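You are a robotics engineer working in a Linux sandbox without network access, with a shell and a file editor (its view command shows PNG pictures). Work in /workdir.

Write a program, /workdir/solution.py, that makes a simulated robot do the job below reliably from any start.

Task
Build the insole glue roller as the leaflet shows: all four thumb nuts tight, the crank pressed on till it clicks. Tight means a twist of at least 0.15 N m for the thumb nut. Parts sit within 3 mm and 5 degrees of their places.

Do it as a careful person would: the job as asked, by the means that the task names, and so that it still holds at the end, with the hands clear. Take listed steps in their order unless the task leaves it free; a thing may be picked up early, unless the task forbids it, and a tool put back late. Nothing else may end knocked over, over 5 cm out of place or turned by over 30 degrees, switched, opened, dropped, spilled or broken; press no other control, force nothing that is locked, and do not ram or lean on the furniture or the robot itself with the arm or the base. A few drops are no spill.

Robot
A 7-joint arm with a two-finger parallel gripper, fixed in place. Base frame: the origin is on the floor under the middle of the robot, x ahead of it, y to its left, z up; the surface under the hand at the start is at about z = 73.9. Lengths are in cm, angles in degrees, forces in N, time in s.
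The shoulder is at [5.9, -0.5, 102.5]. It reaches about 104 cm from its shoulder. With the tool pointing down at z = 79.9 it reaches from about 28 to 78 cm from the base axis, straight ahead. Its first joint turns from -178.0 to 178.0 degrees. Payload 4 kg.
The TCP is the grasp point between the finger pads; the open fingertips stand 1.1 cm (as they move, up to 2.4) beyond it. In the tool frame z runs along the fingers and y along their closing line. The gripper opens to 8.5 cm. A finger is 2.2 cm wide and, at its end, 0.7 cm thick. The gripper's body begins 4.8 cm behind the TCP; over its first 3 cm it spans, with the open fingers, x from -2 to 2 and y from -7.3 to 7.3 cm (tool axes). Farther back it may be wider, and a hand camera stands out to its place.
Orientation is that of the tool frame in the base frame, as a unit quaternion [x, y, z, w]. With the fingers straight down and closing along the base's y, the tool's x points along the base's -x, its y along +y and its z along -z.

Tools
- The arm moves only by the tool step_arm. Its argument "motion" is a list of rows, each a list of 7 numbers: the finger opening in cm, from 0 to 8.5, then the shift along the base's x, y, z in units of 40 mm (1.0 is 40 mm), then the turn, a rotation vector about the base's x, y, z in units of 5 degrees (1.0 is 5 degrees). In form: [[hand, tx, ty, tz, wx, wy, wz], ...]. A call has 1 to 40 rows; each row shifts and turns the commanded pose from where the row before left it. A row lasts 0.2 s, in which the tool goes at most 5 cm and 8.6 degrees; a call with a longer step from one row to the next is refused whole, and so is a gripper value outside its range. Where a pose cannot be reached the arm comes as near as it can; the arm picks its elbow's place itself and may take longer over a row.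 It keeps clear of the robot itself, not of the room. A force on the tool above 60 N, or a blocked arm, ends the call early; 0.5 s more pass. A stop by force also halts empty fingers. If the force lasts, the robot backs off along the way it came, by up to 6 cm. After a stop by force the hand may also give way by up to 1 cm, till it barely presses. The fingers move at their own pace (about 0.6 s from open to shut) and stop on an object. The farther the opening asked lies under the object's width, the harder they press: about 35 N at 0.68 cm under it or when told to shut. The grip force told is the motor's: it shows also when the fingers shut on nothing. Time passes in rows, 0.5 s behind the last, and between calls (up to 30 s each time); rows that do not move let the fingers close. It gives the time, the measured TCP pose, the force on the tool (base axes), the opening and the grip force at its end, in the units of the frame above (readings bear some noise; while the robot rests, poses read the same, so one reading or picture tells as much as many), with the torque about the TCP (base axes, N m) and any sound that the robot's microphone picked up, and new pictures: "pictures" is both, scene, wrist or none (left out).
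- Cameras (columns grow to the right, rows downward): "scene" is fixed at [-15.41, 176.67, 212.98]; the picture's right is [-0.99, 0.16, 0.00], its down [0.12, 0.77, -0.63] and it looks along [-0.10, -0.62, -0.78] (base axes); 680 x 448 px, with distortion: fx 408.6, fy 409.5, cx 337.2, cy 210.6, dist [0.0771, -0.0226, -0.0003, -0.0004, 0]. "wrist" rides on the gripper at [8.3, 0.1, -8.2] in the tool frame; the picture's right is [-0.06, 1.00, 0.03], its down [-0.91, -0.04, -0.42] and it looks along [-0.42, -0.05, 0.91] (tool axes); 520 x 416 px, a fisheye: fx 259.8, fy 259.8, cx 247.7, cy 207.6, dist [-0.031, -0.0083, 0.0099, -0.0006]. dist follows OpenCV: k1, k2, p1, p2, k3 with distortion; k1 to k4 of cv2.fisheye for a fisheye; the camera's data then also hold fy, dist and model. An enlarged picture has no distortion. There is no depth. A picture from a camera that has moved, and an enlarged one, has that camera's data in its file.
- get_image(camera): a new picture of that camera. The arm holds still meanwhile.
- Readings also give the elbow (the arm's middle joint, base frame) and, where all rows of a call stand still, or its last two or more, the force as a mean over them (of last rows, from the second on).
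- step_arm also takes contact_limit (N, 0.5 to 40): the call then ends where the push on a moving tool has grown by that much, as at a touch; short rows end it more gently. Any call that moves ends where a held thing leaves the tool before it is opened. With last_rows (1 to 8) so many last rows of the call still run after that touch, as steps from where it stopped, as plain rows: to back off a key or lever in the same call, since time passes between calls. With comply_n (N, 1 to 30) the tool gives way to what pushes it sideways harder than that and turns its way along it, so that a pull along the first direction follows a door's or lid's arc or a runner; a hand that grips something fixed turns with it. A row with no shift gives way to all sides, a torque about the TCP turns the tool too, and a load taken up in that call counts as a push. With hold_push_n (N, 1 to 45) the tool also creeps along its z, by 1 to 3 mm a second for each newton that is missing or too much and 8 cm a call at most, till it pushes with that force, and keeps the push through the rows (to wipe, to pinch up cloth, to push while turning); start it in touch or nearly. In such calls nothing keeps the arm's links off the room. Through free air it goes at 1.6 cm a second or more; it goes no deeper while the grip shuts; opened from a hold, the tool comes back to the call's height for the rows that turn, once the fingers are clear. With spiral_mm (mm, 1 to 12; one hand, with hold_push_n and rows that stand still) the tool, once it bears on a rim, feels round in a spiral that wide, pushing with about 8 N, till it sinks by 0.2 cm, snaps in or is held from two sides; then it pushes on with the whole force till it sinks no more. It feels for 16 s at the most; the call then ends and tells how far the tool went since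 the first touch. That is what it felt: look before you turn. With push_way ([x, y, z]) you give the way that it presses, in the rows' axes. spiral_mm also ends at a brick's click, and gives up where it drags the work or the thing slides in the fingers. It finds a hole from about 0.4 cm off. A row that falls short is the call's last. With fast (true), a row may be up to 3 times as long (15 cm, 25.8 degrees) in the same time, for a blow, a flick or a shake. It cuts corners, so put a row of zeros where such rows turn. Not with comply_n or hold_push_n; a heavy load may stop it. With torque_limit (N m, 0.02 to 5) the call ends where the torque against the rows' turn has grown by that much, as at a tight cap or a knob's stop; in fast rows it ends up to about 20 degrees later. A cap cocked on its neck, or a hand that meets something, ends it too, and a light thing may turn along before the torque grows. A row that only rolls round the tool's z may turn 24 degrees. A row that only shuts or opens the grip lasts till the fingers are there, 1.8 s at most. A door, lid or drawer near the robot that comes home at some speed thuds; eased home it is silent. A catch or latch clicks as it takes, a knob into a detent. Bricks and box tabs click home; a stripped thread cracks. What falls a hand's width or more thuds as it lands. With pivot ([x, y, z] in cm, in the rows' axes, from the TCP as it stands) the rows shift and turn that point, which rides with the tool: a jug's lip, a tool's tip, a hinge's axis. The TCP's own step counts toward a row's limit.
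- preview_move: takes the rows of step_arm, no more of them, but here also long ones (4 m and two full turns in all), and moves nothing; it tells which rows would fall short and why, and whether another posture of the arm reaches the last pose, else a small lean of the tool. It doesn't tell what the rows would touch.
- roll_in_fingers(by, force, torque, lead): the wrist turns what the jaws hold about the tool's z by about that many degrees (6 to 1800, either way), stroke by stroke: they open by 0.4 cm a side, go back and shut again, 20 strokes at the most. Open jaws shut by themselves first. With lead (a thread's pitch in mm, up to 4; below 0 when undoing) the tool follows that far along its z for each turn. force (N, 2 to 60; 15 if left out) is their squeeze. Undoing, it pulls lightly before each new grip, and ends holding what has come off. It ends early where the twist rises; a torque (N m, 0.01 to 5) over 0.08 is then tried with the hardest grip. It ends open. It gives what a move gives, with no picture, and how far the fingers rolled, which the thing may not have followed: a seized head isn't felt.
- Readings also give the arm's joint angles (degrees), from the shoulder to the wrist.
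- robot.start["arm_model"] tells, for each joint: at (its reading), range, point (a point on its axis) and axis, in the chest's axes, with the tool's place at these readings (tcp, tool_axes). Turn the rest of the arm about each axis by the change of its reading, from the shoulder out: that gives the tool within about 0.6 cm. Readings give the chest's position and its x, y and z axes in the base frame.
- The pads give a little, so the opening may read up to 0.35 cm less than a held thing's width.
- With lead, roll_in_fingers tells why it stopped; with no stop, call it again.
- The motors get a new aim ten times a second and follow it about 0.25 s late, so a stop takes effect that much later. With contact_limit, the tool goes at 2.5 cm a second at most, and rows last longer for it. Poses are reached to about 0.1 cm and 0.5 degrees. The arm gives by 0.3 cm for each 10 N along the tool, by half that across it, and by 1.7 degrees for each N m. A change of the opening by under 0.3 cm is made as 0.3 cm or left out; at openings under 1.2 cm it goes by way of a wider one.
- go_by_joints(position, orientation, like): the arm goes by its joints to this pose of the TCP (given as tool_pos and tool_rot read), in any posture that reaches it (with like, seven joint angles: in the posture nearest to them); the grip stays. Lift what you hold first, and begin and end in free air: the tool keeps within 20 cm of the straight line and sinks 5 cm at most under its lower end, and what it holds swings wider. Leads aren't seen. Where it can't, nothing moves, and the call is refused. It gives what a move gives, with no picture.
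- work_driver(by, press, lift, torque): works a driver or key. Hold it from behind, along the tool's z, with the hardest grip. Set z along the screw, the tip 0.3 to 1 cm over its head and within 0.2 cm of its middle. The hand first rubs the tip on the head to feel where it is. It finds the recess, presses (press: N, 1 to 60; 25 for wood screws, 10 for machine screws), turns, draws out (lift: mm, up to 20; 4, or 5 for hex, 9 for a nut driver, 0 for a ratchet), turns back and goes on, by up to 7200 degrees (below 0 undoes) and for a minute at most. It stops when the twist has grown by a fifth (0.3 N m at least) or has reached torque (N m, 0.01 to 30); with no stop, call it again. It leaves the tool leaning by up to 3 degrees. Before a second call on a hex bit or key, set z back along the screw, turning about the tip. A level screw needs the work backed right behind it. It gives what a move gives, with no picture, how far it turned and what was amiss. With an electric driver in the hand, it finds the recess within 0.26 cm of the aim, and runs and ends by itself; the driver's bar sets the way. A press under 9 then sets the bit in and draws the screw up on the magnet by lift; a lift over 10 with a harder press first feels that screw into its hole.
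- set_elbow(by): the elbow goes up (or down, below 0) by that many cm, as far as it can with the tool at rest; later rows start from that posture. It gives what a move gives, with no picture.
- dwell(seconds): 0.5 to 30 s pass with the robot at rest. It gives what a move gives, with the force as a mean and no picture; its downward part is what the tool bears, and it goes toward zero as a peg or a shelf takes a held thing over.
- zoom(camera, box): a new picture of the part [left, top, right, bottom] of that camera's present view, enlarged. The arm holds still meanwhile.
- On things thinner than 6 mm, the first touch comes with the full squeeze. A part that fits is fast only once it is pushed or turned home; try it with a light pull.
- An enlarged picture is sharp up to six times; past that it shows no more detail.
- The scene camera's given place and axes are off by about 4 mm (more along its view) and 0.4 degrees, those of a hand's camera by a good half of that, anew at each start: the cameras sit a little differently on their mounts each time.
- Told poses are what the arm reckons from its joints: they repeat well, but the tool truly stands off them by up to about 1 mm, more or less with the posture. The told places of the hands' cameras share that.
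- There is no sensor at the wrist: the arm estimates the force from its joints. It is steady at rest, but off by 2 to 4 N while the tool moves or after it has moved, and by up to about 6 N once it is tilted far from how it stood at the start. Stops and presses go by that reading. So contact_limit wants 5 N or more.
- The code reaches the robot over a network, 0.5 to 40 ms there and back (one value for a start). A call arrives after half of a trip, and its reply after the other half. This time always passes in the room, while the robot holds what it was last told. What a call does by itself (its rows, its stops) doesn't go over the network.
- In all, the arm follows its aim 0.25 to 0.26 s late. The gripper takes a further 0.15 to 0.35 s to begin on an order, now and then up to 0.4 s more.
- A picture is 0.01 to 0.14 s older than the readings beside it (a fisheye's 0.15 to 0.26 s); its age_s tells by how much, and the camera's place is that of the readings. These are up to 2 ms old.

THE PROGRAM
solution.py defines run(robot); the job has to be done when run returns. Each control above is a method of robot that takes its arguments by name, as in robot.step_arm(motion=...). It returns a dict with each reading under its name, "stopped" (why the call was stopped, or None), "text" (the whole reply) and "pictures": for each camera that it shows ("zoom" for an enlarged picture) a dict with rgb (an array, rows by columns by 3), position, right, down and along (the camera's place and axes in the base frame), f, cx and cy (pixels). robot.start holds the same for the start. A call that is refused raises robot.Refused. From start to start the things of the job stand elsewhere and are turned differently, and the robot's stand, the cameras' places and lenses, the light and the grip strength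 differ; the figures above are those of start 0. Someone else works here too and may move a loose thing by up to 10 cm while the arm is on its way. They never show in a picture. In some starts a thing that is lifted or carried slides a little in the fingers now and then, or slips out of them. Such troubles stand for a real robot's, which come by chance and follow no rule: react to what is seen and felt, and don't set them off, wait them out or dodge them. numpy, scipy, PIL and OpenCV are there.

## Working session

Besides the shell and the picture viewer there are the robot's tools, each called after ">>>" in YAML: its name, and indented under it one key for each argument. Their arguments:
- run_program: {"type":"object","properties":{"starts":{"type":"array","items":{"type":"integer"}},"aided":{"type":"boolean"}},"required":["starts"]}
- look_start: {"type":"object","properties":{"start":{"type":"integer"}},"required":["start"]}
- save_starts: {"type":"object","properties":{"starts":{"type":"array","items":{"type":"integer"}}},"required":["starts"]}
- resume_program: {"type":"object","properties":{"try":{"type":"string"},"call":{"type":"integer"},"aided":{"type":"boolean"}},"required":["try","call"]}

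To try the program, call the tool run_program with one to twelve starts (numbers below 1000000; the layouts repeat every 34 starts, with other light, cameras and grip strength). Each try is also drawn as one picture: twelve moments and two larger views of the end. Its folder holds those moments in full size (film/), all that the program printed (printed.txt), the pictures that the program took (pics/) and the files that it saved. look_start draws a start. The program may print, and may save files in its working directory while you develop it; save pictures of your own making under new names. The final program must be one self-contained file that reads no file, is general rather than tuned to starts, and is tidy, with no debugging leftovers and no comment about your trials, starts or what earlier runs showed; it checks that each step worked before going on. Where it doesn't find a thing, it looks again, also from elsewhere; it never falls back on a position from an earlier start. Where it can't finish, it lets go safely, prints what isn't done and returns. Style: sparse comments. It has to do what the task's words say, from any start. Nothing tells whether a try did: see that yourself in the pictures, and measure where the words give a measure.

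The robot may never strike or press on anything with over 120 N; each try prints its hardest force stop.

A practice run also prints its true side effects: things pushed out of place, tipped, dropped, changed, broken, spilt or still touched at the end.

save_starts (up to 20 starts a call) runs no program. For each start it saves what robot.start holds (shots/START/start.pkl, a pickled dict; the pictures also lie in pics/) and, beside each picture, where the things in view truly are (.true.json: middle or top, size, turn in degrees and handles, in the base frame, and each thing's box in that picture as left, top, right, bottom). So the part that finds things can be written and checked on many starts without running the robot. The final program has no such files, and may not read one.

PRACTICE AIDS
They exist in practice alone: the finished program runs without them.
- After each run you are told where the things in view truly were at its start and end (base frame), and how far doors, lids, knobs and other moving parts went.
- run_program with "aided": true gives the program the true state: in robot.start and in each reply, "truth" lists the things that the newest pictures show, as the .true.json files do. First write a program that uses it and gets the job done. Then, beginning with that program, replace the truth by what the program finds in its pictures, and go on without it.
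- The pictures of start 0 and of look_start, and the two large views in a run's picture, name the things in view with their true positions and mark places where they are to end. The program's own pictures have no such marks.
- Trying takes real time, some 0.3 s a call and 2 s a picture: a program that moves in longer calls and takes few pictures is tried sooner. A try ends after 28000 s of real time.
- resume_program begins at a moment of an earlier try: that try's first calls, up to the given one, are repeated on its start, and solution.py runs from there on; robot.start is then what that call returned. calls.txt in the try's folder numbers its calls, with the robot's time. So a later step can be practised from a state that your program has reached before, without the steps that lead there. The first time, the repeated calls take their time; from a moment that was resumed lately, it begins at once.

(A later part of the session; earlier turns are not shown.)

```bash
cd /workdir && cat src/30_vision.py src/40_scan.py
```

```text
# ---------------------------------------------------------------- pictures

def grown(mask, by):
    return cv2.dilate(mask.astype(np.uint8), cv2.getStructuringElement(cv2.MORPH_ELLIPSE, (2 * by + 1,) * 2)) > 0


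class Picture:
    """An image with its camera's pose (x right, y down, z along the view) and what blocks the view."""

    def __init__(self, rgb, pose, f, centre, fisheye=None, blockers=()):
        self.rgb, self.pose, self.f, self.centre = rgb, pose, f, np.array(centre, float)
        self.fisheye, self.blockers = fisheye, list(blockers)
        self.size = np.array(rgb.shape[1::-1])

    @property
    def eye(self):
        return self.pose[:3, 3]

    def project(self, points):
        local = (points - self.eye) @ self.pose[:3, :3]
        if self.fisheye is None:
            return self.centre + self.f * local[..., :2] / np.maximum(local[..., 2:], 1e-3)
        off = np.hypot(local[..., :1], local[..., 1:2]) + 1e-9
        theta = np.arctan2(off, local[..., 2:])
        bent = theta * np.polyval([*self.fisheye[::-1], 1], np.minimum(theta, 1.3) ** 2)
        return self.centre + self.f * bent * local[..., :2] / off

    def on_level(self, pixels, z):
        rays = np.c_[(pixels - self.centre) / self.f, np.ones(len(pixels))] @ self.pose[:3, :3].T
        return self.eye + rays * (z - self.eye[2]) / np.minimum(rays[:, 2:], -0.3)

    def lookup(self, image, pixels):
        at = np.clip(np.rint(pixels), 0, self.size - 1).astype(int)
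        return image[at[..., 1], at[..., 0]]

    def shows(self, points, others=()):
        pixels = self.project(points)
        seen = ((pixels > 3) & (pixels < self.size - 4)).all(1)
        for shape, pose in [*self.blockers, *others]:
            back = inv(pose)
            seen[seen] = ~shape.hides(apply(back, points[seen]), apply(back, self.eye), 0.08)
        return seen

    def edges_of(self, shape, pose, others=()):
        """Visible edge points, their directions, and the directions across them as seen."""
        points, directions = shape.edges(apply(inv(pose), self.eye))
        points, directions = apply(pose, points), directions @ pose[:3, :3].T
        seen = self.shows(points, others)
        points, directions = points[seen], directions[seen]
        return points, directions, unit(np.cross(directions, points - self.eye))

    def silhouette(self, shape, pose):
        mask = np.zeros(self.rgb.shape[:2], np.uint8)
        for corners in shape.corners:
            points = apply(pose, corners)
            if ((points - self.eye) @ self.pose[:3, 2]).min() < 1:
                points = np.vstack([points + t * (corner - points) for corner in points[:8] for t in spaced(0, 1, 0.05)])
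                points = points[(points - self.eye) @ self.pose[:3, 2] > 1]
            if len(points):
                cv2.fillConvexPoly(mask, cv2.convexHull(np.rint(self.project(points)).astype(np.int32)), 1)
        return mask > 0

    def pixel_size(self, point):
        return max((point - self.eye) @ self.pose[:3, 2], 0.7 * norm(point - self.eye)) / self.f

    @cached_property
    def smooth(self):
        return cv2.GaussianBlur(self.rgb.astype(np.float32), (0, 0), 1.0)

    @cached_property
    def unblocked(self):
        mask = cv2.rectangle(np.ones(self.rgb.shape[:2], np.uint8), (0, 0), tuple(self.size - 1), 0, 5) > 0
        for body in self.blockers:
            mask &= ~grown(self.silhouette(*body), int(self.f / 70))
        return mask

    def colours(self, ground=NO_POINTS):
        """Masks of the table and of the parts' colours, judged against the table's own colour at the ground points."""
        level = np.log(cv2.GaussianBlur(self.smooth, (0, 0), 1.0) + 10)
        slope = np.hypot(cv2.Sobel(level, cv2.CV_32F, 1, 0), cv2.Sobel(level, cv2.CV_32F, 0, 1)).max(2) / 8
        even = ~grown(slope > max(0.012, 3 * np.percentile(slope, 30)), 2)
        labels = cv2.connectedComponents(even.astype(np.uint8), connectivity=4)[1]
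        samples = self.project(ground[self.shows(ground)])
        if len(samples) < 30:
            widest = np.bincount(labels[even], np.exp(3 * level.mean(2))[even], 1).argmax()
            samples = np.argwhere(labels == widest)[:, ::-1]
        level = level - np.median(self.lookup(level, samples), 0)
        red, blue, light = level[..., 0] - level[..., 1], level[..., 2] - level[..., 1], level.mean(2)
        plain = (np.abs(blue - red) < 0.09) & (np.abs(light + 0.2) < 0.45)
        bare = grown(np.isin(labels, self.lookup(labels, samples)) & even, 4) & plain
        grey = (np.abs(red + 0.04) < 0.15) & (np.abs(blue - 0.12) < 0.19) & ~bare
        return {"bare": bare, "plain": plain, "wood": ~bare, "grey": grey,
                "steel": grey & (light > -0.5), "dark": grey & (light < -0.25), "black": grey & (light < -0.5),
                "green": (red < -0.14) & (blue < -0.7 * red),
                "blue": (blue > 0.2) & (blue - red > 0.36),
                "red": red + 0.3 * np.minimum(blue, 0) > 0.24,
                "brass": (blue < -0.15) & (red + 0.5 * blue < 0.2)}

    @cached_property
    def edge_distances(self):
        """For eight directions, each pixel's distance to the nearest edge that runs that way."""
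        level = np.log(self.smooth + 30) * 1000
        gx, gy = cv2.Sobel(level, cv2.CV_32F, 1, 0), cv2.Sobel(level, cv2.CV_32F, 0, 1)
        strongest = (gx * gx + gy * gy).argmax(2)[..., None]
        gx, gy = (np.take_along_axis(g, strongest, 2)[..., 0] for g in (gx, gy))
        floor = max(45.0, 2.6 * float(np.median(np.hypot(gx, gy))))
        edge = cv2.Canny(gx.astype(np.int16), gy.astype(np.int16), floor, 1.8 * floor, L2gradient=True) > 0
        way = (np.arctan2(gy, gx) + np.pi / 2) * 8 / np.pi
        return np.array([cv2.distanceTransform((~edge | (np.abs((way - k + 4) % 8 - 4) > 1.1)).astype(np.uint8),
                                               cv2.DIST_L2, 3) for k in range(8)])

    def agreement(self, points, directions, tolerance, offsets=((0, 0, 0),)):
        """How well edge points lie on the picture's edges, from 0 to 1, for each offset."""
        if len(points) < 12:
            return np.zeros(len(offsets))
        run = self.project(points + 0.05 * directions) - self.project(points)
        way = np.rint(np.arctan2(run[:, 1], run[:, 0]) * 8 / np.pi).astype(int) % 8
        at = np.clip(np.rint(self.project(points + np.asarray(offsets)[:, None])), 0, self.size - 1).astype(int)
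        tolerance = max(2.5, tolerance / self.pixel_size(points.mean(0)))
        off = np.minimum(self.edge_distances[way, at[..., 1], at[..., 0]] / tolerance, 1)
        return (1 - off ** 2).mean(1)

    def support(self, shape, pose, others=(), tolerance=0.1):
        return float(self.agreement(*self.edges_of(shape, pose, others)[:2], tolerance)[0])

    def search(self, shape, pose, offsets, turns, tolerance, others=()):
        """The best of the given offsets and turns of a pose."""
        points, directions, _ = self.edges_of(shape, pose, others)
        best = (0, pose)
        for vector in turns:
            change = turn(vector, apply(pose, shape.centre))
            scores = self.agreement(apply(change, points), directions @ change[:3, :3].T, tolerance, offsets)
            if scores.max() > best[0]:
                best = (scores.max(), shift(offsets[scores.argmax()]) @ change @ pose)
        return best

    def misfit(self, shape, pose, reach, others=()):
        """Edge points, the directions across them, how far off the seen edges lie, and weights."""
        points, directions, across = self.edges_of(shape, pose, others)
        if not len(points):
            return points, across, np.zeros(0), np.zeros(0)
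        pixel = self.pixel_size(points.mean(0))
        count = int(np.clip(reach / pixel / 0.7, 4, 30))
        step = max(reach / count, 0.7 * pixel)
        ticks = np.arange(-count - 2, count + 3) * step
        at = self.project(points)
        sideways = (self.project(points + 0.01 * across) - at) / 0.01
        lengthways = (self.project(points + 0.01 * directions) - at) / 0.01 * min(1.5 * pixel, 0.08)
        grid = at[:, None] + ticks[:, None] * sideways[:, None]
        profile = sum(cv2.remap(self.smooth, (grid + k * lengthways[:, None]).astype(np.float32), None,
                                cv2.INTER_CUBIC, borderMode=cv2.BORDER_REPLICATE) for k in (-1, 0, 1)) / 3
        slope = norm(profile[:, 2:] - profile[:, :-2], axis=2) * pixel / (2 * step)
        slope /= profile.mean((1, 2))[:, None] + 30
        before, here, after = slope[:, :-2], slope[:, 1:-1], slope[:, 2:]
        strength = here ** 2 / (here ** 2 + 0.025 ** 2) * (here >= before) * (here > after)
        merit = strength * here ** 0.25 * np.exp(-(ticks[2:-2] / ticks[-3]) ** 2)
        pick = np.arange(len(points)), merit.argmax(1)
        fraction = (after - before)[pick] / (2 * np.maximum((2 * here - before - after)[pick], 1e-9))
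        return points, across, ticks[2:-2][pick[1]] + np.clip(fraction, -1, 1) * step, strength[pick]


ON_TABLE = (5, 5, 0, 0, 0, 60)


def robust_step(rows, errors, weights, scale, slack, moved=0):
    """Least squares that ignores outliers; slack is how far each unknown is expected to be off."""
    slack = np.maximum(slack, 1e-6)
    step = np.zeros(rows.shape[1])
    for width in (2 * scale, scale, scale):
        w = weights / (1 + ((errors - rows @ step) / width) ** 2) ** 2 / 0.06 ** 2
        step = np.linalg.solve(rows.T @ (rows * w[:, None]) + np.diag(slack ** -2.0),
                               rows.T @ (w * errors) - moved / slack ** 2)
    return step


def motion_rows(points, across, centre, axes):
    return np.c_[across @ axes, np.radians(np.cross(points - centre, across)) @ axes]


def fit(pictures, shape, pose, slack=ON_TABLE, axes=np.eye(3), reaches=(0.3, 0.15, 0.08, 0.08), others=()):
    """Moves a pose, within slack along and about the axes, till the shape's edges match the pictures."""
    moved = np.zeros(6)
    for reach in reaches:
        points, across, errors, weights = map(np.concatenate,
                                              zip(*(p.misfit(shape, pose, reach, others) for p in pictures)))
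        if len(points) < 12:
            break
        centre = apply(pose, shape.centre)
        scale = max(reach / 2, pictures[0].pixel_size(centre))
        step = robust_step(motion_rows(points, across, centre, axes), errors, weights, scale, slack, moved)
        pose = shift(axes @ step[:3]) @ turn(axes @ step[3:], centre) @ pose
        moved += step
    return pose


def calibrate(pictures, pose):
    """Finds the base's pose and how the camera truly sits on the hand from views all round the base."""
    told, change, moved = [picture.pose for picture in pictures], np.eye(4), np.zeros(10)
    for reach in (0.9, 0.7, 0.5, 0.35, 0.25, 0.15, 0.1, 0.08, 0.08):
        found = []
        for picture in pictures:
            points, across, errors, weights = picture.misfit(BASE, pose, reach)
            found.append((np.c_[-motion_rows(points, across, picture.eye, picture.pose[:3, :3]),
                                motion_rows(points, across, pose[:3, 3], np.eye(3))[:, [0, 1, 2, 5]]], errors, weights))
        step = robust_step(*map(np.concatenate, zip(*found)), reach / 2,
                           (0.3, 0.3, 0.01, 0.3, 0.3, 0.3, 1, 1, 1, 3), moved)
        moved += step
        change = change @ shift(step[:3]) @ turn(step[3:6])
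        pose = shift(step[6:9]) @ turn(step[9] * Z, pose[:3, 3]) @ pose
        for picture, camera in zip(pictures, told):
            picture.pose = camera @ change
    return change, pose


def lattice(step, *spans):
    """All sums of multiples of the span vectors' directions, within their lengths."""
    ticks = [np.outer(np.arange(-int(norm(s) / step), int(norm(s) / step) + 1) * step, unit(s)) for s in spans]
    points = np.zeros((1, 3))
    for tick in ticks:
        points = (points[:, None] + tick).reshape(-1, 3)
    return points[np.argsort(norm(points, axis=1), kind="stable")]


# ---------------------------------------------------------------- finding things

SURE = 0.52


@dataclass(eq=False)
class Thing:
    """A thing is checked when there is no doubt on which face it lies."""
    kind: Kind
    pose: np.ndarray
    table: float
    score: float = 1.0
    checked: bool = False

    @property
    def centre(self):
        return apply(self.pose, self.kind.shape.centre)

    @property
    def hull(self):
        return apply(self.pose, self.kind.shape.hull)

    @property
    def hung(self):
        return bool(self.kind is crank and self.pose[2, 2] > 0.9 and self.pose[2, 3] > self.table + 4)

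    @property
    def draw(self):
        return self.hung * self.kind.draw * self.pose[:3, 0]

    @property
    def bodies(self):
        return [(self.kind.shape, self.pose)] + [(STAND, self.pose @ STAND_UNDER_CRANK)] * self.hung


def refine(picture, kind, pose, others=()):
    slack = (5, 5, 0, 0, 0, 0 if kind.round_in(pose) else 60)
    pose = fit([picture], kind.shape, pose, slack, reaches=(0.45, 0.25, 0.12, 0.08), others=others)
    if kind is ribbed_roller:
        here, there = (picture.support(LONG_SHAFT, end) if picture.shows(apply(end, LONG_SHAFT.hull)).all() else 0.4
                       for end in (pose, pose @ turn(180 * Z)))
        return pose @ turn(180 * Z) if there > here + 0.15 else pose
    return pose


class Patch:
    """A part of a picture that is yet to be explained by things on the table."""

    def __init__(self, picture, table, known, ground=NO_POINTS):
        self.picture, self.table, self.colours = picture, table, picture.colours(ground)
        seen = np.vstack([np.argwhere(self.colours["bare"])[:, ::-1],
                          picture.project(ground[(ground - picture.eye) @ picture.pose[:3, 2] > 10])])
        hull = cv2.convexHull(seen.astype(np.int32))
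        on_table = cv2.fillConvexPoly(np.zeros(picture.rgb.shape[:2], np.uint8), hull, 1)
        self.view, self.others = grown(on_table, 4) & picture.unblocked, []
        self.rule_out(known)

    def outline(self, bodies):
        """What the bodies cover; the rollers may still lie in front of the cradle."""
        masks = [self.picture.silhouette(shape, pose) & ~(self.colours["grey"] & (shape is CRADLE))
                 for shape, pose in bodies]
        return np.any(masks + [np.zeros_like(self.view)], 0)

    def rule_out(self, bodies):
        self.view = self.view & ~grown(self.outline(bodies), 3)
        self.others = self.others + bodies

    def likeness(self, kind, pose):
        """From 0 to 1: the part's edges are there, its colour fills it and the table surrounds it."""
        inside, colour = self.picture.silhouette(kind.shape, pose), self.colours[kind.colour]
        whole = inside | self.outline(Thing(kind, pose, self.table).bodies)
        border = int(0.25 / self.picture.pixel_size(pose[:3, 3])) + 2
        around = grown(whole, 2 * border) & ~grown(whole, border) & self.view
        if (inside & self.view).sum() <= 0.25 * inside.sum() or not around.any():
            return 0.0
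        filled = min(1, colour[inside & self.view].mean() / 0.7)
        alone = 1 if kind.rolls else min(1, 0.55 + 0.75 * self.colours["plain"][around].mean())
        return self.picture.support(kind.shape, pose, self.others, 0.12 + kind.shape.radius / 60) * filled * alone

    def match(self, kind, rest, blob):
        """The thing, turned and shifted from rest, that explains a blob of its colour best."""
        picture, shape, step = self.picture, kind.shape, np.clip(kind.shape.radius / 16, 0.2, 0.6)
        rest = shift(self.table * Z - apply(rest, shape.centre) * (X + Y)) @ rest
        places = picture.on_level(np.argwhere(blob)[:, ::-1], apply(rest, shape.centre)[2]) * (X + Y)
        places = np.unique(np.rint(places[::3] / step), axis=0) * step
        weight = (grown(blob, 2) * 1.0 + blob + ~self.view * 1.3).clip(0, 2) / 2
        poses = [turn(yaw * Z) @ rest
                 for yaw in np.arange(0, 360 / kind.spins if abs(rest[2, 2]) > 0.9 else 360, max(4, 30 / shape.radius))]
        fills = np.array([picture.lookup(weight, picture.project(places[:, None] + apply(pose, shape.probes))).mean(1)
                          for pose in poses])
        found = []
        for pose, fill, good in zip(poses, fills, fills > max(0.65, fills.max() - 0.2)):
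            if good.any():
                middle = places[fill.argmax()]
                points, directions, _ = picture.edges_of(shape, shift(middle) @ pose, self.others * (kind is cradle))
                few = slice(None, None, len(points) // 150 + 1)
                scores = picture.agreement(points[few], directions[few], 1.2 * step, places[good] - middle) * fill[good]
                found.append((scores.max(), shift(places[good][scores.argmax()]) @ pose))
        found.sort(key=lambda f: -f[0])
        poses = [refine(picture, kind, pose, self.others) for score, pose in found[:4]
                 if score > max(0.3, 0.8 * found[0][0])]
        things = [Thing(kind, pose, self.table, self.likeness(kind, pose)) for pose in poses]
        return max(things, key=lambda t: t.score, default=None)

    def matches(self, kind, rests):
        side = np.sort(np.ptp(kind.shape.corners[0], axis=0)) * self.picture.f / (self.picture.eye[2] - self.table)
        mask = cv2.morphologyEx((self.colours[kind.colour] & self.view).astype(np.uint8), cv2.MORPH_OPEN, np.ones((3, 3)))
        _, labels, stats, _ = cv2.connectedComponentsWithStats(grown(mask, 2).astype(np.uint8))
        for label, rest in itertools.product(1 + np.flatnonzero(stats[1:, 4] > 0.25 * side[0] * side[2]), rests):
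            thing = self.match(kind, rest, labels == label)
            if thing and thing.score > SURE:
                bulk = self.picture.project(apply(thing.pose, kind.shape.corners[0]))
                if self.picture.lookup(self.picture.unblocked, bulk).mean() > 0.85:
                    yield thing

    def explain(self, rests):
        """Yields things till none fits any more; of two that overlap, the larger and likelier one wins."""
        for _ in range(3):
            found = [thing for kind in rests for thing in self.matches(kind, rests[kind])]
            taken, accepted = np.zeros_like(self.view), []
            for thing in sorted(found, key=lambda t: -t.score - 0.03 * t.kind.shape.radius * (t.kind is not cradle)):
                outline = self.outline(thing.bodies) & self.view
                if (taken & outline).sum() < 0.1 * outline.sum():
                    accepted.append(thing)
                taken |= outline
            if not accepted:
                return
            self.rule_out([body for thing in accepted for body in thing.bodies])
            yield from accepted


def swarm(views, shape, near, table):
    """Poses of any attitude in which a shape keeps within the stains of all (picture, stain, unknown) views."""
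    def distances(mask):
        return cv2.distanceTransform((~mask).astype(np.uint8), cv2.DIST_L2, 3)

    def misses(centres, attitudes, size):
        placed = centres[:, None] + points @ attitudes.transpose(0, 2, 1)
        gaps = np.array([view[0].lookup(far, view[0].project(placed)) for view, far in zip(views, outside)]) / size
        afloat = np.maximum(np.abs(placed[..., 2].min(1) - table - POST_TOP / 2) - POST_TOP / 2, 0)
        return np.log1p((gaps + (0, 0.5)).min(3)).mean((0, 2)) + afloat

    rng = np.random.default_rng(int(1000 * norm(near)))
    points = np.vstack([scattered(shape.skin, shape.centre, 30), shape.probes[:10]]) - shape.centre
    outside = [np.dstack([*map(distances, masks)]) * picture.pixel_size(near) for picture, *masks in views]
    centres = near + rng.normal(size=(1600, 3)) * (2, 2, 5) * rng.uniform(0, 1.5, (1600, 1))
    attitudes = Rotation.from_quat(rng.normal(size=(1600, 4))).as_matrix()
    for size, keep in (1.2, 600), (0.7, 200), (0.4, 60), (0.2, 30), (0.1, 16):
        cost = misses(centres, attitudes, size)
        for _ in range(int(25 / np.sqrt(size))):
            steps = rng.normal(size=(2, len(cost), 3)) * rng.uniform(0, size, (2, len(cost), 1))
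            trial = centres + steps[0], Rotation.from_rotvec(1.5 * steps[1] / shape.radius).as_matrix() @ attitudes
            new = misses(*trial, size)
            better = new < cost
            centres[better], attitudes[better], cost[better] = trial[0][better], trial[1][better], new[better]
        centres, attitudes = (values[np.argsort(cost)[:keep]] for values in (centres, attitudes))
    vectors = Rotation.from_matrix(attitudes).as_rotvec(degrees=True)
    return [shift(centre) @ turn(vector) @ shift(-shape.centre) for centre, vector in zip(centres, vectors)]


def likeliest(pictures, kind, poses, table, others):
    """The thing, from about these poses or turned over, that accounts best for the edges in the pictures."""
    def fitted(pose):
        return fit(pictures, shape, pose, (1, 1, 1, 15, 15, 15), reaches=(0.6, 0.35, 0.2, 0.1), others=others)

    def evidence(pose):
        edges = [picture.edges_of(shape, pose, others)[:2] for picture in pictures]
        room = min(clearance(apply(pose, shape.probes), others), apply(pose, shape.hull)[:, 2].min() - table)
        seen = sum(len(e[0]) * (picture.agreement(*e, 0.1)[0] - 0.4) for picture, e in zip(pictures, edges))
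        return seen + 150 * min(0, room + 0.2)

    shape, middle, rng = kind.shape, kind.shape.probes.mean(0), np.random.default_rng(0)
    jolts = [shift(rng.normal(0, 0.7, 3)) @ turn(rng.normal(0, 60 / shape.radius, 3), middle) for _ in range(12)]
    overturns = [turn(spin * Z, middle) @ turn(vector, middle)
                 for spin in (0, 180) for vector in (0 * Y, 90 * Y, 180 * Y, -90 * Y, 90 * X, -90 * X)]
    best = max(map(fitted, poses), key=evidence)
    for changes in jolts, overturns, turns(X, 18) if kind is crank else jolts:
        best = max([best] + [fitted(best @ change) for change in changes], key=evidence)
    score = np.median([picture.support(shape, best, others, 0.15) for picture in pictures])
    up = max(kind.ups @ best[:3, :3].T, key=lambda v: v[2])
    level = turn(unit(np.cross(up, Z)) * angle(up, Z), apply(best, middle)) @ best
    height = apply(level, shape.hull)[:, 2].min() - table
    lying = angle(up, Z) < 11 and abs(height) < 0.25
    return Thing(kind, shift(-height * Z) @ level if lying else best, table, score * (evidence(best) > 0), True)


def find_leaflet(picture, middle, facing):
    """Searches round middle for the leaflet: a ruled sheet that leans back, with two dark drawings at its foot."""
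    def spots(*spans):
        return np.vstack([spaced((x0, 0, z0), (x1, 0, z1), 0.04) for x0, z0, x1, z1 in spans])

    colours, grid, found = picture.colours(), lattice(1.0, 24 * heading(facing), 24 * heading(facing + 90)), []
    inked = picture.smooth.mean(2) < 0.68 * cv2.dilate(picture.smooth.mean(2), np.ones((61, 61)))
    signs = [(inked, spots((0.23, 0.055, 0.39, 0.055), (0.22, 0.07, 0.22, 0.17), (0.4, 0.07, 0.4, 0.17),
                           (0.23, 0.17, 0.39, 0.17), (0.01, 0.16, 0.1, 0.08))),
             (colours["bare"], spots((-0.5, -0.05, 0.5, -0.05), (-0.54, 0, -0.54, 0.25), (0.54, 0, 0.54, 0.25)))]
    for width, yaw in itertools.product(range(37, 50, 2), np.arange(facing - 132, facing - 47, 3)):
        shape, pose = leaflet_shape(width), shift(middle) @ turn(yaw * Z) @ turn(-30 * X)
        offsets, scores = grid, np.ones(len(grid))
        for (mask, points), keep in zip(signs, (60, 30)):
            scores = scores * (0.2 + picture.lookup(mask, picture.project(offsets[:, None]
                                                                          + apply(pose, width * points))).mean(1))
            offsets, scores = offsets[np.argsort(-scores)[:keep]], -np.sort(-scores)[:keep]
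        scores *= picture.agreement(*picture.edges_of(shape, shift(offsets[0]) @ pose)[:2], 1.1, offsets - offsets[0])
        found.append((scores.max(), shape, shift(offsets[scores.argmax()]) @ pose))
    return max(found, key=lambda f: f[0])
```

```bash
cd /workdir && cat src/45_bench.py src/50_arm.py
```

```text
HEADROOM = 1.8
OVER_PARTS, OVER_POSTS, OVER_LEAFLET = 8.0, POST_TOP + HEADROOM, 36.0


class Bench:
    """What is known of the table: loose things, the parts built onto the base, and bare ground."""

    def __init__(self, table):
        self.table, self.things, self.built, self.leaflet = table, [], [], []
        self.cells = np.zeros((0, 2))

    def all(self, kind):
        return [thing for thing in self.things if thing.kind is kind]

    @property
    def base(self):
        return self.all(base)[0]

    @property
    def ground(self):
        return np.c_[self.cells, np.full(len(self.cells), self.table)]

    def open_seats(self, kind):
        return [seat for seat in kind.seats if not any(seat is taken for _, taken in self.built)]

    def missing(self, kind):
        return (len(self.open_seats(kind)) if kind.seats else 1) - len(self.all(kind))

    def add(self, thing):
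        self.things.append(thing)
        if self.missing(thing.kind) < 0:
            self.things.remove(min(self.all(thing.kind), key=lambda t: t.score))

    def bodies(self, near=0 * Z, within=np.inf, but=None):
        found = []
        for thing in self.things:
            if norm((thing.centre - near)[:2]) < within + thing.kind.shape.radius:
                found += thing.bodies[thing is but:]
                if thing.kind is base:
                    found += [(kind.shape, thing.pose @ seat) for kind, seat in self.built]
        return found

    def leaflet_points(self):
        """Points all through the tent that the leaflet forms with its back."""
        found = [NO_POINTS]
        for shape, pose in self.leaflet:
            front = apply(pose, shape.centre - 0.6 * Y + lattice(1.5, *np.diag(shape.high - shape.centre + 1.8)[::2]))
            away = np.cross(Z, pose[:3, 0])
            back = front + 2 * np.outer((apply(pose, shape.high) - front) @ away, away)
            found += [sheet - drop * Z for sheet in (front, back) for drop in range(0, 33, 4)]
        points = np.vstack(found)
        return points[points[:, 2] > self.table]

    def points(self, but=None):
        return np.vstack([self.leaflet_points()] + [apply(pose, shape.skin) for shape, pose in self.bodies(but=but)])

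    def obstacles(self, near, but=None):
        points = self.points(but)
        return points[norm((points - near)[:, :2], axis=1) < 14 + 3 * (points[:, 2] - self.table)]

    def skyline(self):
        """A function that gives the safe height at points. Loose parts may have been moved anywhere."""
        def cells(points):
            return tuple(np.clip(points[:, :2] + 150, 0, 299).astype(int).T)

        tops = [thing.hull[:, 2].max() for thing in self.things if thing.kind.seats and not thing.hung]
        unseen = OVER_PARTS if sum(map(self.missing, KINDS)) > 1 else 2
        heights, points = np.full((300, 300), max(tops + [self.table + unseen])), self.points()
        np.maximum.at(heights, cells(points), points[:, 2])
        heights = cv2.dilate(heights, cv2.getStructuringElement(cv2.MORPH_ELLIPSE, (7, 7))) + HEADROOM
        return lambda places: heights[cells(places)]

    def on_base(self, point):
        local = apply(inv(self.base.pose), point)
        return (np.abs(local - BASE.centre) < BASE.high - BASE.centre + 1.5)[:2].all()

    def seat_under(self, thing):
        """The open seat on which a thing has come to sit, or None. A nut stops where its thread begins."""
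        for seat in self.open_seats(thing.kind):
            for off in inv(self.base.pose @ seat) @ thing.pose @ np.array(thing.kind.symmetries):
                if (norm(off[:2, 3]) < 0.35 and off[2, 3] < 0.4 + NUT_FREE * (thing.kind is nut)
                        and off[2, 2] > 0.98 and off[0, 0] > 0.98):
                    return seat
        return None

    def stain(self, picture, kind):
        """Masks of what has this kind's colour and belongs to no known thing, and of where that cannot be told."""
        patch = Patch(picture, self.table, self.leaflet, self.ground)
        alike, known = [other.shape for other in KINDS + (stand,) if kind.resembles(other)], np.zeros_like(patch.view)
        for shape, pose in sorted(self.bodies(picture.eye, 55), key=lambda body: body[1][2, 3]):
            known[picture.silhouette(shape, pose)] = shape in alike
        mask = patch.colours[kind.colour] & patch.view & ~grown(known, 2)
        return grown(~grown(~mask, 2), 3), (patch.colours[kind.colour] & grown(known, 2)) | ~picture.unblocked

    def blots(self, picture, mask, weights=1.0):
        """The outlines on the table of the mask's sizeable pieces, largest first."""
        per_cm = picture.f / (picture.eye[2] - self.table)
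        labels = cv2.connectedComponents((~grown(~mask, int(0.4 * per_cm))).astype(np.uint8))[1]
        sizes = np.bincount(labels.ravel(), (weights * mask).ravel()) / per_cm ** 2
        outlines = [picture.on_level(np.argwhere(labels == k)[:, ::-1], self.table)
                    for k in np.argsort(-sizes) if k and sizes[k] > 0.7]
        return [outline for outline in outlines if angle(outline.mean(0) - picture.eye, -Z) < 42]

    def strangers(self, picture):
        """Notes the bare table in a wide picture and returns the outlines of what else lies there unexplained."""
        patch = Patch(picture, self.table, self.bodies(picture.eye, 45) + self.leaflet, self.ground)
        bare, per_cm = patch.colours["bare"], picture.f / (picture.eye[2] - self.table)
        cells = picture.on_level(np.argwhere(~grown(~bare, int(per_cm)) & patch.view)[::3, ::-1], self.table)[:, :2]
        self.cells = np.unique(np.vstack([self.cells, np.rint(cells[norm(cells - picture.eye[:2], axis=1) < 40])]), axis=0)
        return self.blots(picture, patch.view & ~bare, 0.02 + ~grown(patch.colours["plain"], 2))

    def identify(self, picture, near, fallen):
        rests = {kind: [shift(kind.stored_at * Z)] for kind in KINDS if self.open_seats(kind) or self.missing(kind)}
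        for kind in fallen:
            rests[kind] += kind.rests[not kind.stored_at:]
        for thing in Patch(picture, self.table, self.bodies(near, 22) + self.leaflet, self.ground).explain(rests):
            self.add(thing)


# ---------------------------------------------------------------- the arm

class Trouble(Exception):
    """A step did not work out."""


class Stuck(Trouble):
    """There is no next step."""


def lean_and_yaw(pose):
    lean = unit(np.cross(-Z, pose[:3, 2])) * angle(-Z, pose[:3, 2])
    return lean, bearing((turn(-lean) @ pose)[:3, 0])


def eased(steps):
    """Fractions of a move that starts and ends softly and goes no faster than in so many steps."""
    count = int(np.ceil(steps)) + 2
    pace = np.minimum(np.minimum(np.arange(1, count + 1), np.arange(count, 0, -1)), 3)
    return np.cumsum(pace) / pace.sum()


def between(start, goal, fractions):
    way, spin = goal[:3, 3] - start[:3, 3], turn_between(start, goal)
    return [shift(t * way) @ turn(t * spin, start[:3, 3]) @ start for t in fractions]


def line(start, goal, pace):
    """A straight path at up to pace cm a row."""
    steps = max(norm(goal[:3, 3] - start[:3, 3]) / pace, norm(turn_between(start, goal)) / 8)
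    return between(start, goal, eased(steps)) if steps > 1e-3 else [goal]


def camera_pose(data):
    pose = shift(data["position"])
    pose[:3, :3] = Rotation.from_matrix(np.c_[data["right"], data["down"], data["along"]]).as_matrix()
    return pose


class Arm:
    """Moves the hand to absolute poses and takes pictures with its camera."""

    def __init__(self, robot):
        self.robot, self.reading, self.heard = robot, robot.start, ""
        self.aim = self.pose
        self.grip = min(OPEN, self.opening)
        self.lens = robot.start["pictures"]["wrist"]
        self.told_mount = inv(self.pose) @ camera_pose(self.lens)
        self.mount = self.told_mount
        model = robot.start["arm_model"]
        joints = np.array(model["point"])
        self.shoulder = robot.start["chest position"] + np.r_[joints[0, :2], joints[1, 2]]
        self.upper, self.fore, self.hand = norm(np.diff([*joints[1::2], model["tcp"]], axis=0), axis=1)

    @property
    def pose(self):
        pose = shift(self.reading["tool_pos"])
        pose[:3, :3] = Rotation.from_quat(self.reading["tool_rot"]).as_matrix()
        return pose

    @property
    def opening(self):
        return self.reading["opening"]

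    @property
    def force(self):
        return np.array(self.reading["force"])

    @property
    def clicked(self):
        return "snap" in self.heard or "click" in self.heard

    def call(self, control, **arguments):
        reply = getattr(self.robot, control)(**arguments)
        if "tool_pos" in reply:
            self.reading = reply
        self.heard += str(reply.get("heard", ""))
        return reply

    def azimuth(self, point):
        return bearing(point - self.shoulder)

    def wrist(self, pose):
        return apply(pose, -self.hand * Z)

    def reaches(self, pose, spare=0.8):
        out = self.wrist(pose) - self.shoulder
        span = norm(out)
        if not 26 < span < self.upper + self.fore - spare or norm(out[:2]) < 20:
            return False
        bend = np.degrees(np.arccos(min(1, (span ** 2 + self.fore ** 2 - self.upper ** 2) / (2 * span * self.fore))))
        return angle(out, pose[:3, 2]) - 0.7 * bend < 113

    def leaned(self, pose, pivot=0.0):
        """The pose, leaned about a point on the tool's axis as far as it takes to bring the wrist in reach."""
        for _ in range(80):
            out = self.wrist(pose) - self.shoulder
            if norm(out) < self.upper + self.fore - 0.5:
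                break
            pose = turn(0.5 * unit(np.cross(pose[:3, 2], out)), apply(pose, pivot * Z)) @ pose
        return pose

    def twist(self, pose):
        """About how far the last joint stands from the middle of its range in this pose."""
        here = self.reading["joint angles"][6] - lean_and_yaw(self.aim)[1] + self.azimuth(self.wrist(self.aim))
        return wrap(here + lean_and_yaw(pose)[1] - self.azimuth(self.wrist(pose)))

    def rows(self, poses):
        return [np.r_[self.grip, (b[:3, 3] - a[:3, 3]) / 4, turn_between(a, b) / 5].tolist()
                for a, b in zip(poses, poses[1:])]

    def can_follow(self, poses):
        few = [self.leaned(pose) for pose in poses[::-1][::len(poses) // 40 + 1][::-1]]
        return "every row is in reach" in self.call("preview_move", motion=self.rows([self.aim] + few))["text"]

    def follow(self, poses, **options):
        """Goes through the poses, one a row. Returns why it stopped early, or None."""
        steps = [self.aim]
        for pose in map(self.leaned, poses):
            count = 1 + int(max(norm(pose[:3, 3] - steps[-1][:3, 3]) / 4.9, norm(turn_between(steps[-1], pose)) / 8.5))
            steps += between(steps[-1], pose, np.arange(1, count + 1) / count)
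        for first in range(0, len(steps) - 1, 40):
            aim = steps[first:first + 41][-1]
            reply = self.call("step_arm", motion=self.rows(steps[first:first + 41]), **options)
            short = "out of reach" in reply["text"] or norm(self.pose[:3, 3] - aim[:3, 3]) > 2 + norm(self.force) / 12
            self.aim = self.pose if reply["stopped"] or short else aim
            if reply["stopped"] or short:
                return reply["stopped"] or "the pose is out of reach"
        return None

    def swing(self, start, goal, pace, laps):
        """A path round the robot that turns the hand the way its last joint allows."""
        ends = []
        for pose in start, goal:
            lean, yaw = lean_and_yaw(pose)
            out = pose[:3, 3] - self.shoulder
            ends.append(np.r_[norm(out[:2]), bearing(out), out[2], yaw, apply(turn(-bearing(out) * Z), lean)])
        a, b = ends
        b[3] += 360 * round(laps + (a[3] + self.twist(goal) - self.twist(start) + b[1] - a[1] - b[3]) / 360)
        length = norm([b[0] - a[0], np.radians(b[1] - a[1]) * max(a[0], b[0]), b[2] - a[2]])
        spin = abs(b[3] - a[3]) + norm(b[4:] - a[4:]) + abs(b[1] - a[1]) * np.radians(max(norm(a[4:]), norm(b[4:])))
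        states = [a + t * (b - a) for t in eased(max(length / pace, spin / 8.3))]
        return [shift(self.shoulder + s[0] * heading(s[1]) + s[2] * Z) @ turn(apply(turn(s[1] * Z), s[4:]))
                @ turn(s[3] * Z) @ DOWN for s in states]

    def go(self, poses, **options):
        stop = self.follow(poses, **options)
        if stop:
            raise Trouble(stop)

    def move(self, goal, pace=3.0, rest=0):
        self.go(line(self.aim, goal, pace) + [goal] * rest)

    def feel(self, path, limit=8):
        """Follows a straight path till it meets something. The force reading drifts, so an early stop is tried again."""
        def left(pose):
            return norm(path[-1][:3, 3] - pose[:3, 3])

        stopped_at = np.inf
        while self.follow(path, contact_limit=limit):
            if left(self.pose) < 0.55 or left(self.pose) > stopped_at - 0.3:
                return True
            stopped_at = left(self.pose)
            onward = [pose for pose in path if left(pose) < stopped_at - 0.5]
            path = line(self.aim, onward[0], 0.16) + onward[1:]
        return False

    def lower(self, goal, via=None, slow=0.5, beyond=0.0, limit=8):
        """Goes down to goal, or a little beyond, the last part slowly. Tells whether it has met something."""
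        path = [self.aim] if via is None else line(self.aim, via, 0.5)
        end = shift(-beyond * Z) @ goal
        near = between(end, path[-1], [min(1, (slow + max(beyond, 0)) / (path[-1][2, 3] - end[2, 3]))])[0]
        return self.feel(path + line(path[-1], near, 0.5) + line(near, end, 0.16), limit)

    def touch_height(self):
        """After a stop by contact the hand rests this little above what it has met."""
        return self.call("dwell", seconds=0.5)["tool_pos"][2] - 0.1

    def settle(self):
        """In free air the aim follows the pose reached, so that no drift builds up; a little is only friction."""
        drifted = norm(self.aim[:3, 3] - self.pose[:3, 3]) > 0.25 or norm(turn_between(self.pose, self.aim)) > 1.2
        self.aim = between(self.aim, self.pose, [1 if drifted else 0.3])[0]

    @property
    def contorted(self):
        return abs(self.reading["joint angles"][2]) > 100

    def straighten(self):
        """Takes the same pose in the plain posture, with the elbow up."""
        like = [self.azimuth(self.wrist(self.pose)), 30, 0, 80, 0, 60, self.twist(self.pose)]
        with suppress(self.robot.Refused):
            self.call("go_by_joints", position=self.reading["tool_pos"], orientation=self.reading["tool_rot"],
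                      like=[float(value) for value in like])
            self.aim = self.pose

    def set_grip(self, opening, rows=3):
        self.grip = float(np.clip(opening, 0, OPEN))
        self.follow([self.aim] * rows)

    def grasp(self, opening):
        """Shuts the fingers till they stand still; on a soft part they rebound for a while."""
        for _ in range(5):
            before = self.opening
            self.set_grip(opening, 4)
            if abs(self.opening - before) < 0.07:
                return

    def roll(self, by, torque):
        """Turns a nut between the fingers. Tells whether the twist has risen to torque."""
        reply = self.call("roll_in_fingers", by=by, force=15, torque=torque, lead=float(np.sign(by)) * PITCH_MM)
        self.aim, self.grip = self.pose, min(OPEN, self.opening)
        log('  rolled', reply.get('fingers rolled'), reply.get('strokes'), reply['stopped'], self.opening)
        return "rose to the torque" in (reply["stopped"] or "")

    def picture(self, data):
        tool = camera_pose(data) @ inv(self.told_mount)
        return Picture(np.asarray(data["rgb"]), tool @ self.mount, data["f"], (data["cx"], data["cy"]),
                       data.get("dist"), [(gripper_shape(round(self.opening, 1)), tool)])

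    def enlarge(self, low, high):
        frame = np.clip([low, high], 0, self.lens["rgb"].shape[1::-1]).astype(int).ravel().tolist()
        return self.picture(self.call("zoom", camera="wrist", box=frame)["pictures"]["zoom"])

    def look(self):
        """A wide picture without distortion."""
        centre = np.array([self.lens["cx"], self.lens["cy"]])
        return self.enlarge(centre - 0.66 * self.lens["f"], centre + 0.66 * self.lens["f"])

    def zoom(self, points, border=12):
        """An enlarged picture that holds the points, as far as they are in view."""
        view = self.picture(self.lens)
        view.pose = self.pose @ self.mount
        pixels = np.clip(view.project(points), view.centre - 0.7 * view.f, view.centre + 0.7 * view.f)
        middle, half = (pixels.max(0) + pixels.min(0)) / 2, np.maximum(np.ptp(pixels, axis=0) / 2 + border, 44)
        return self.enlarge(middle - half, middle + half)
```

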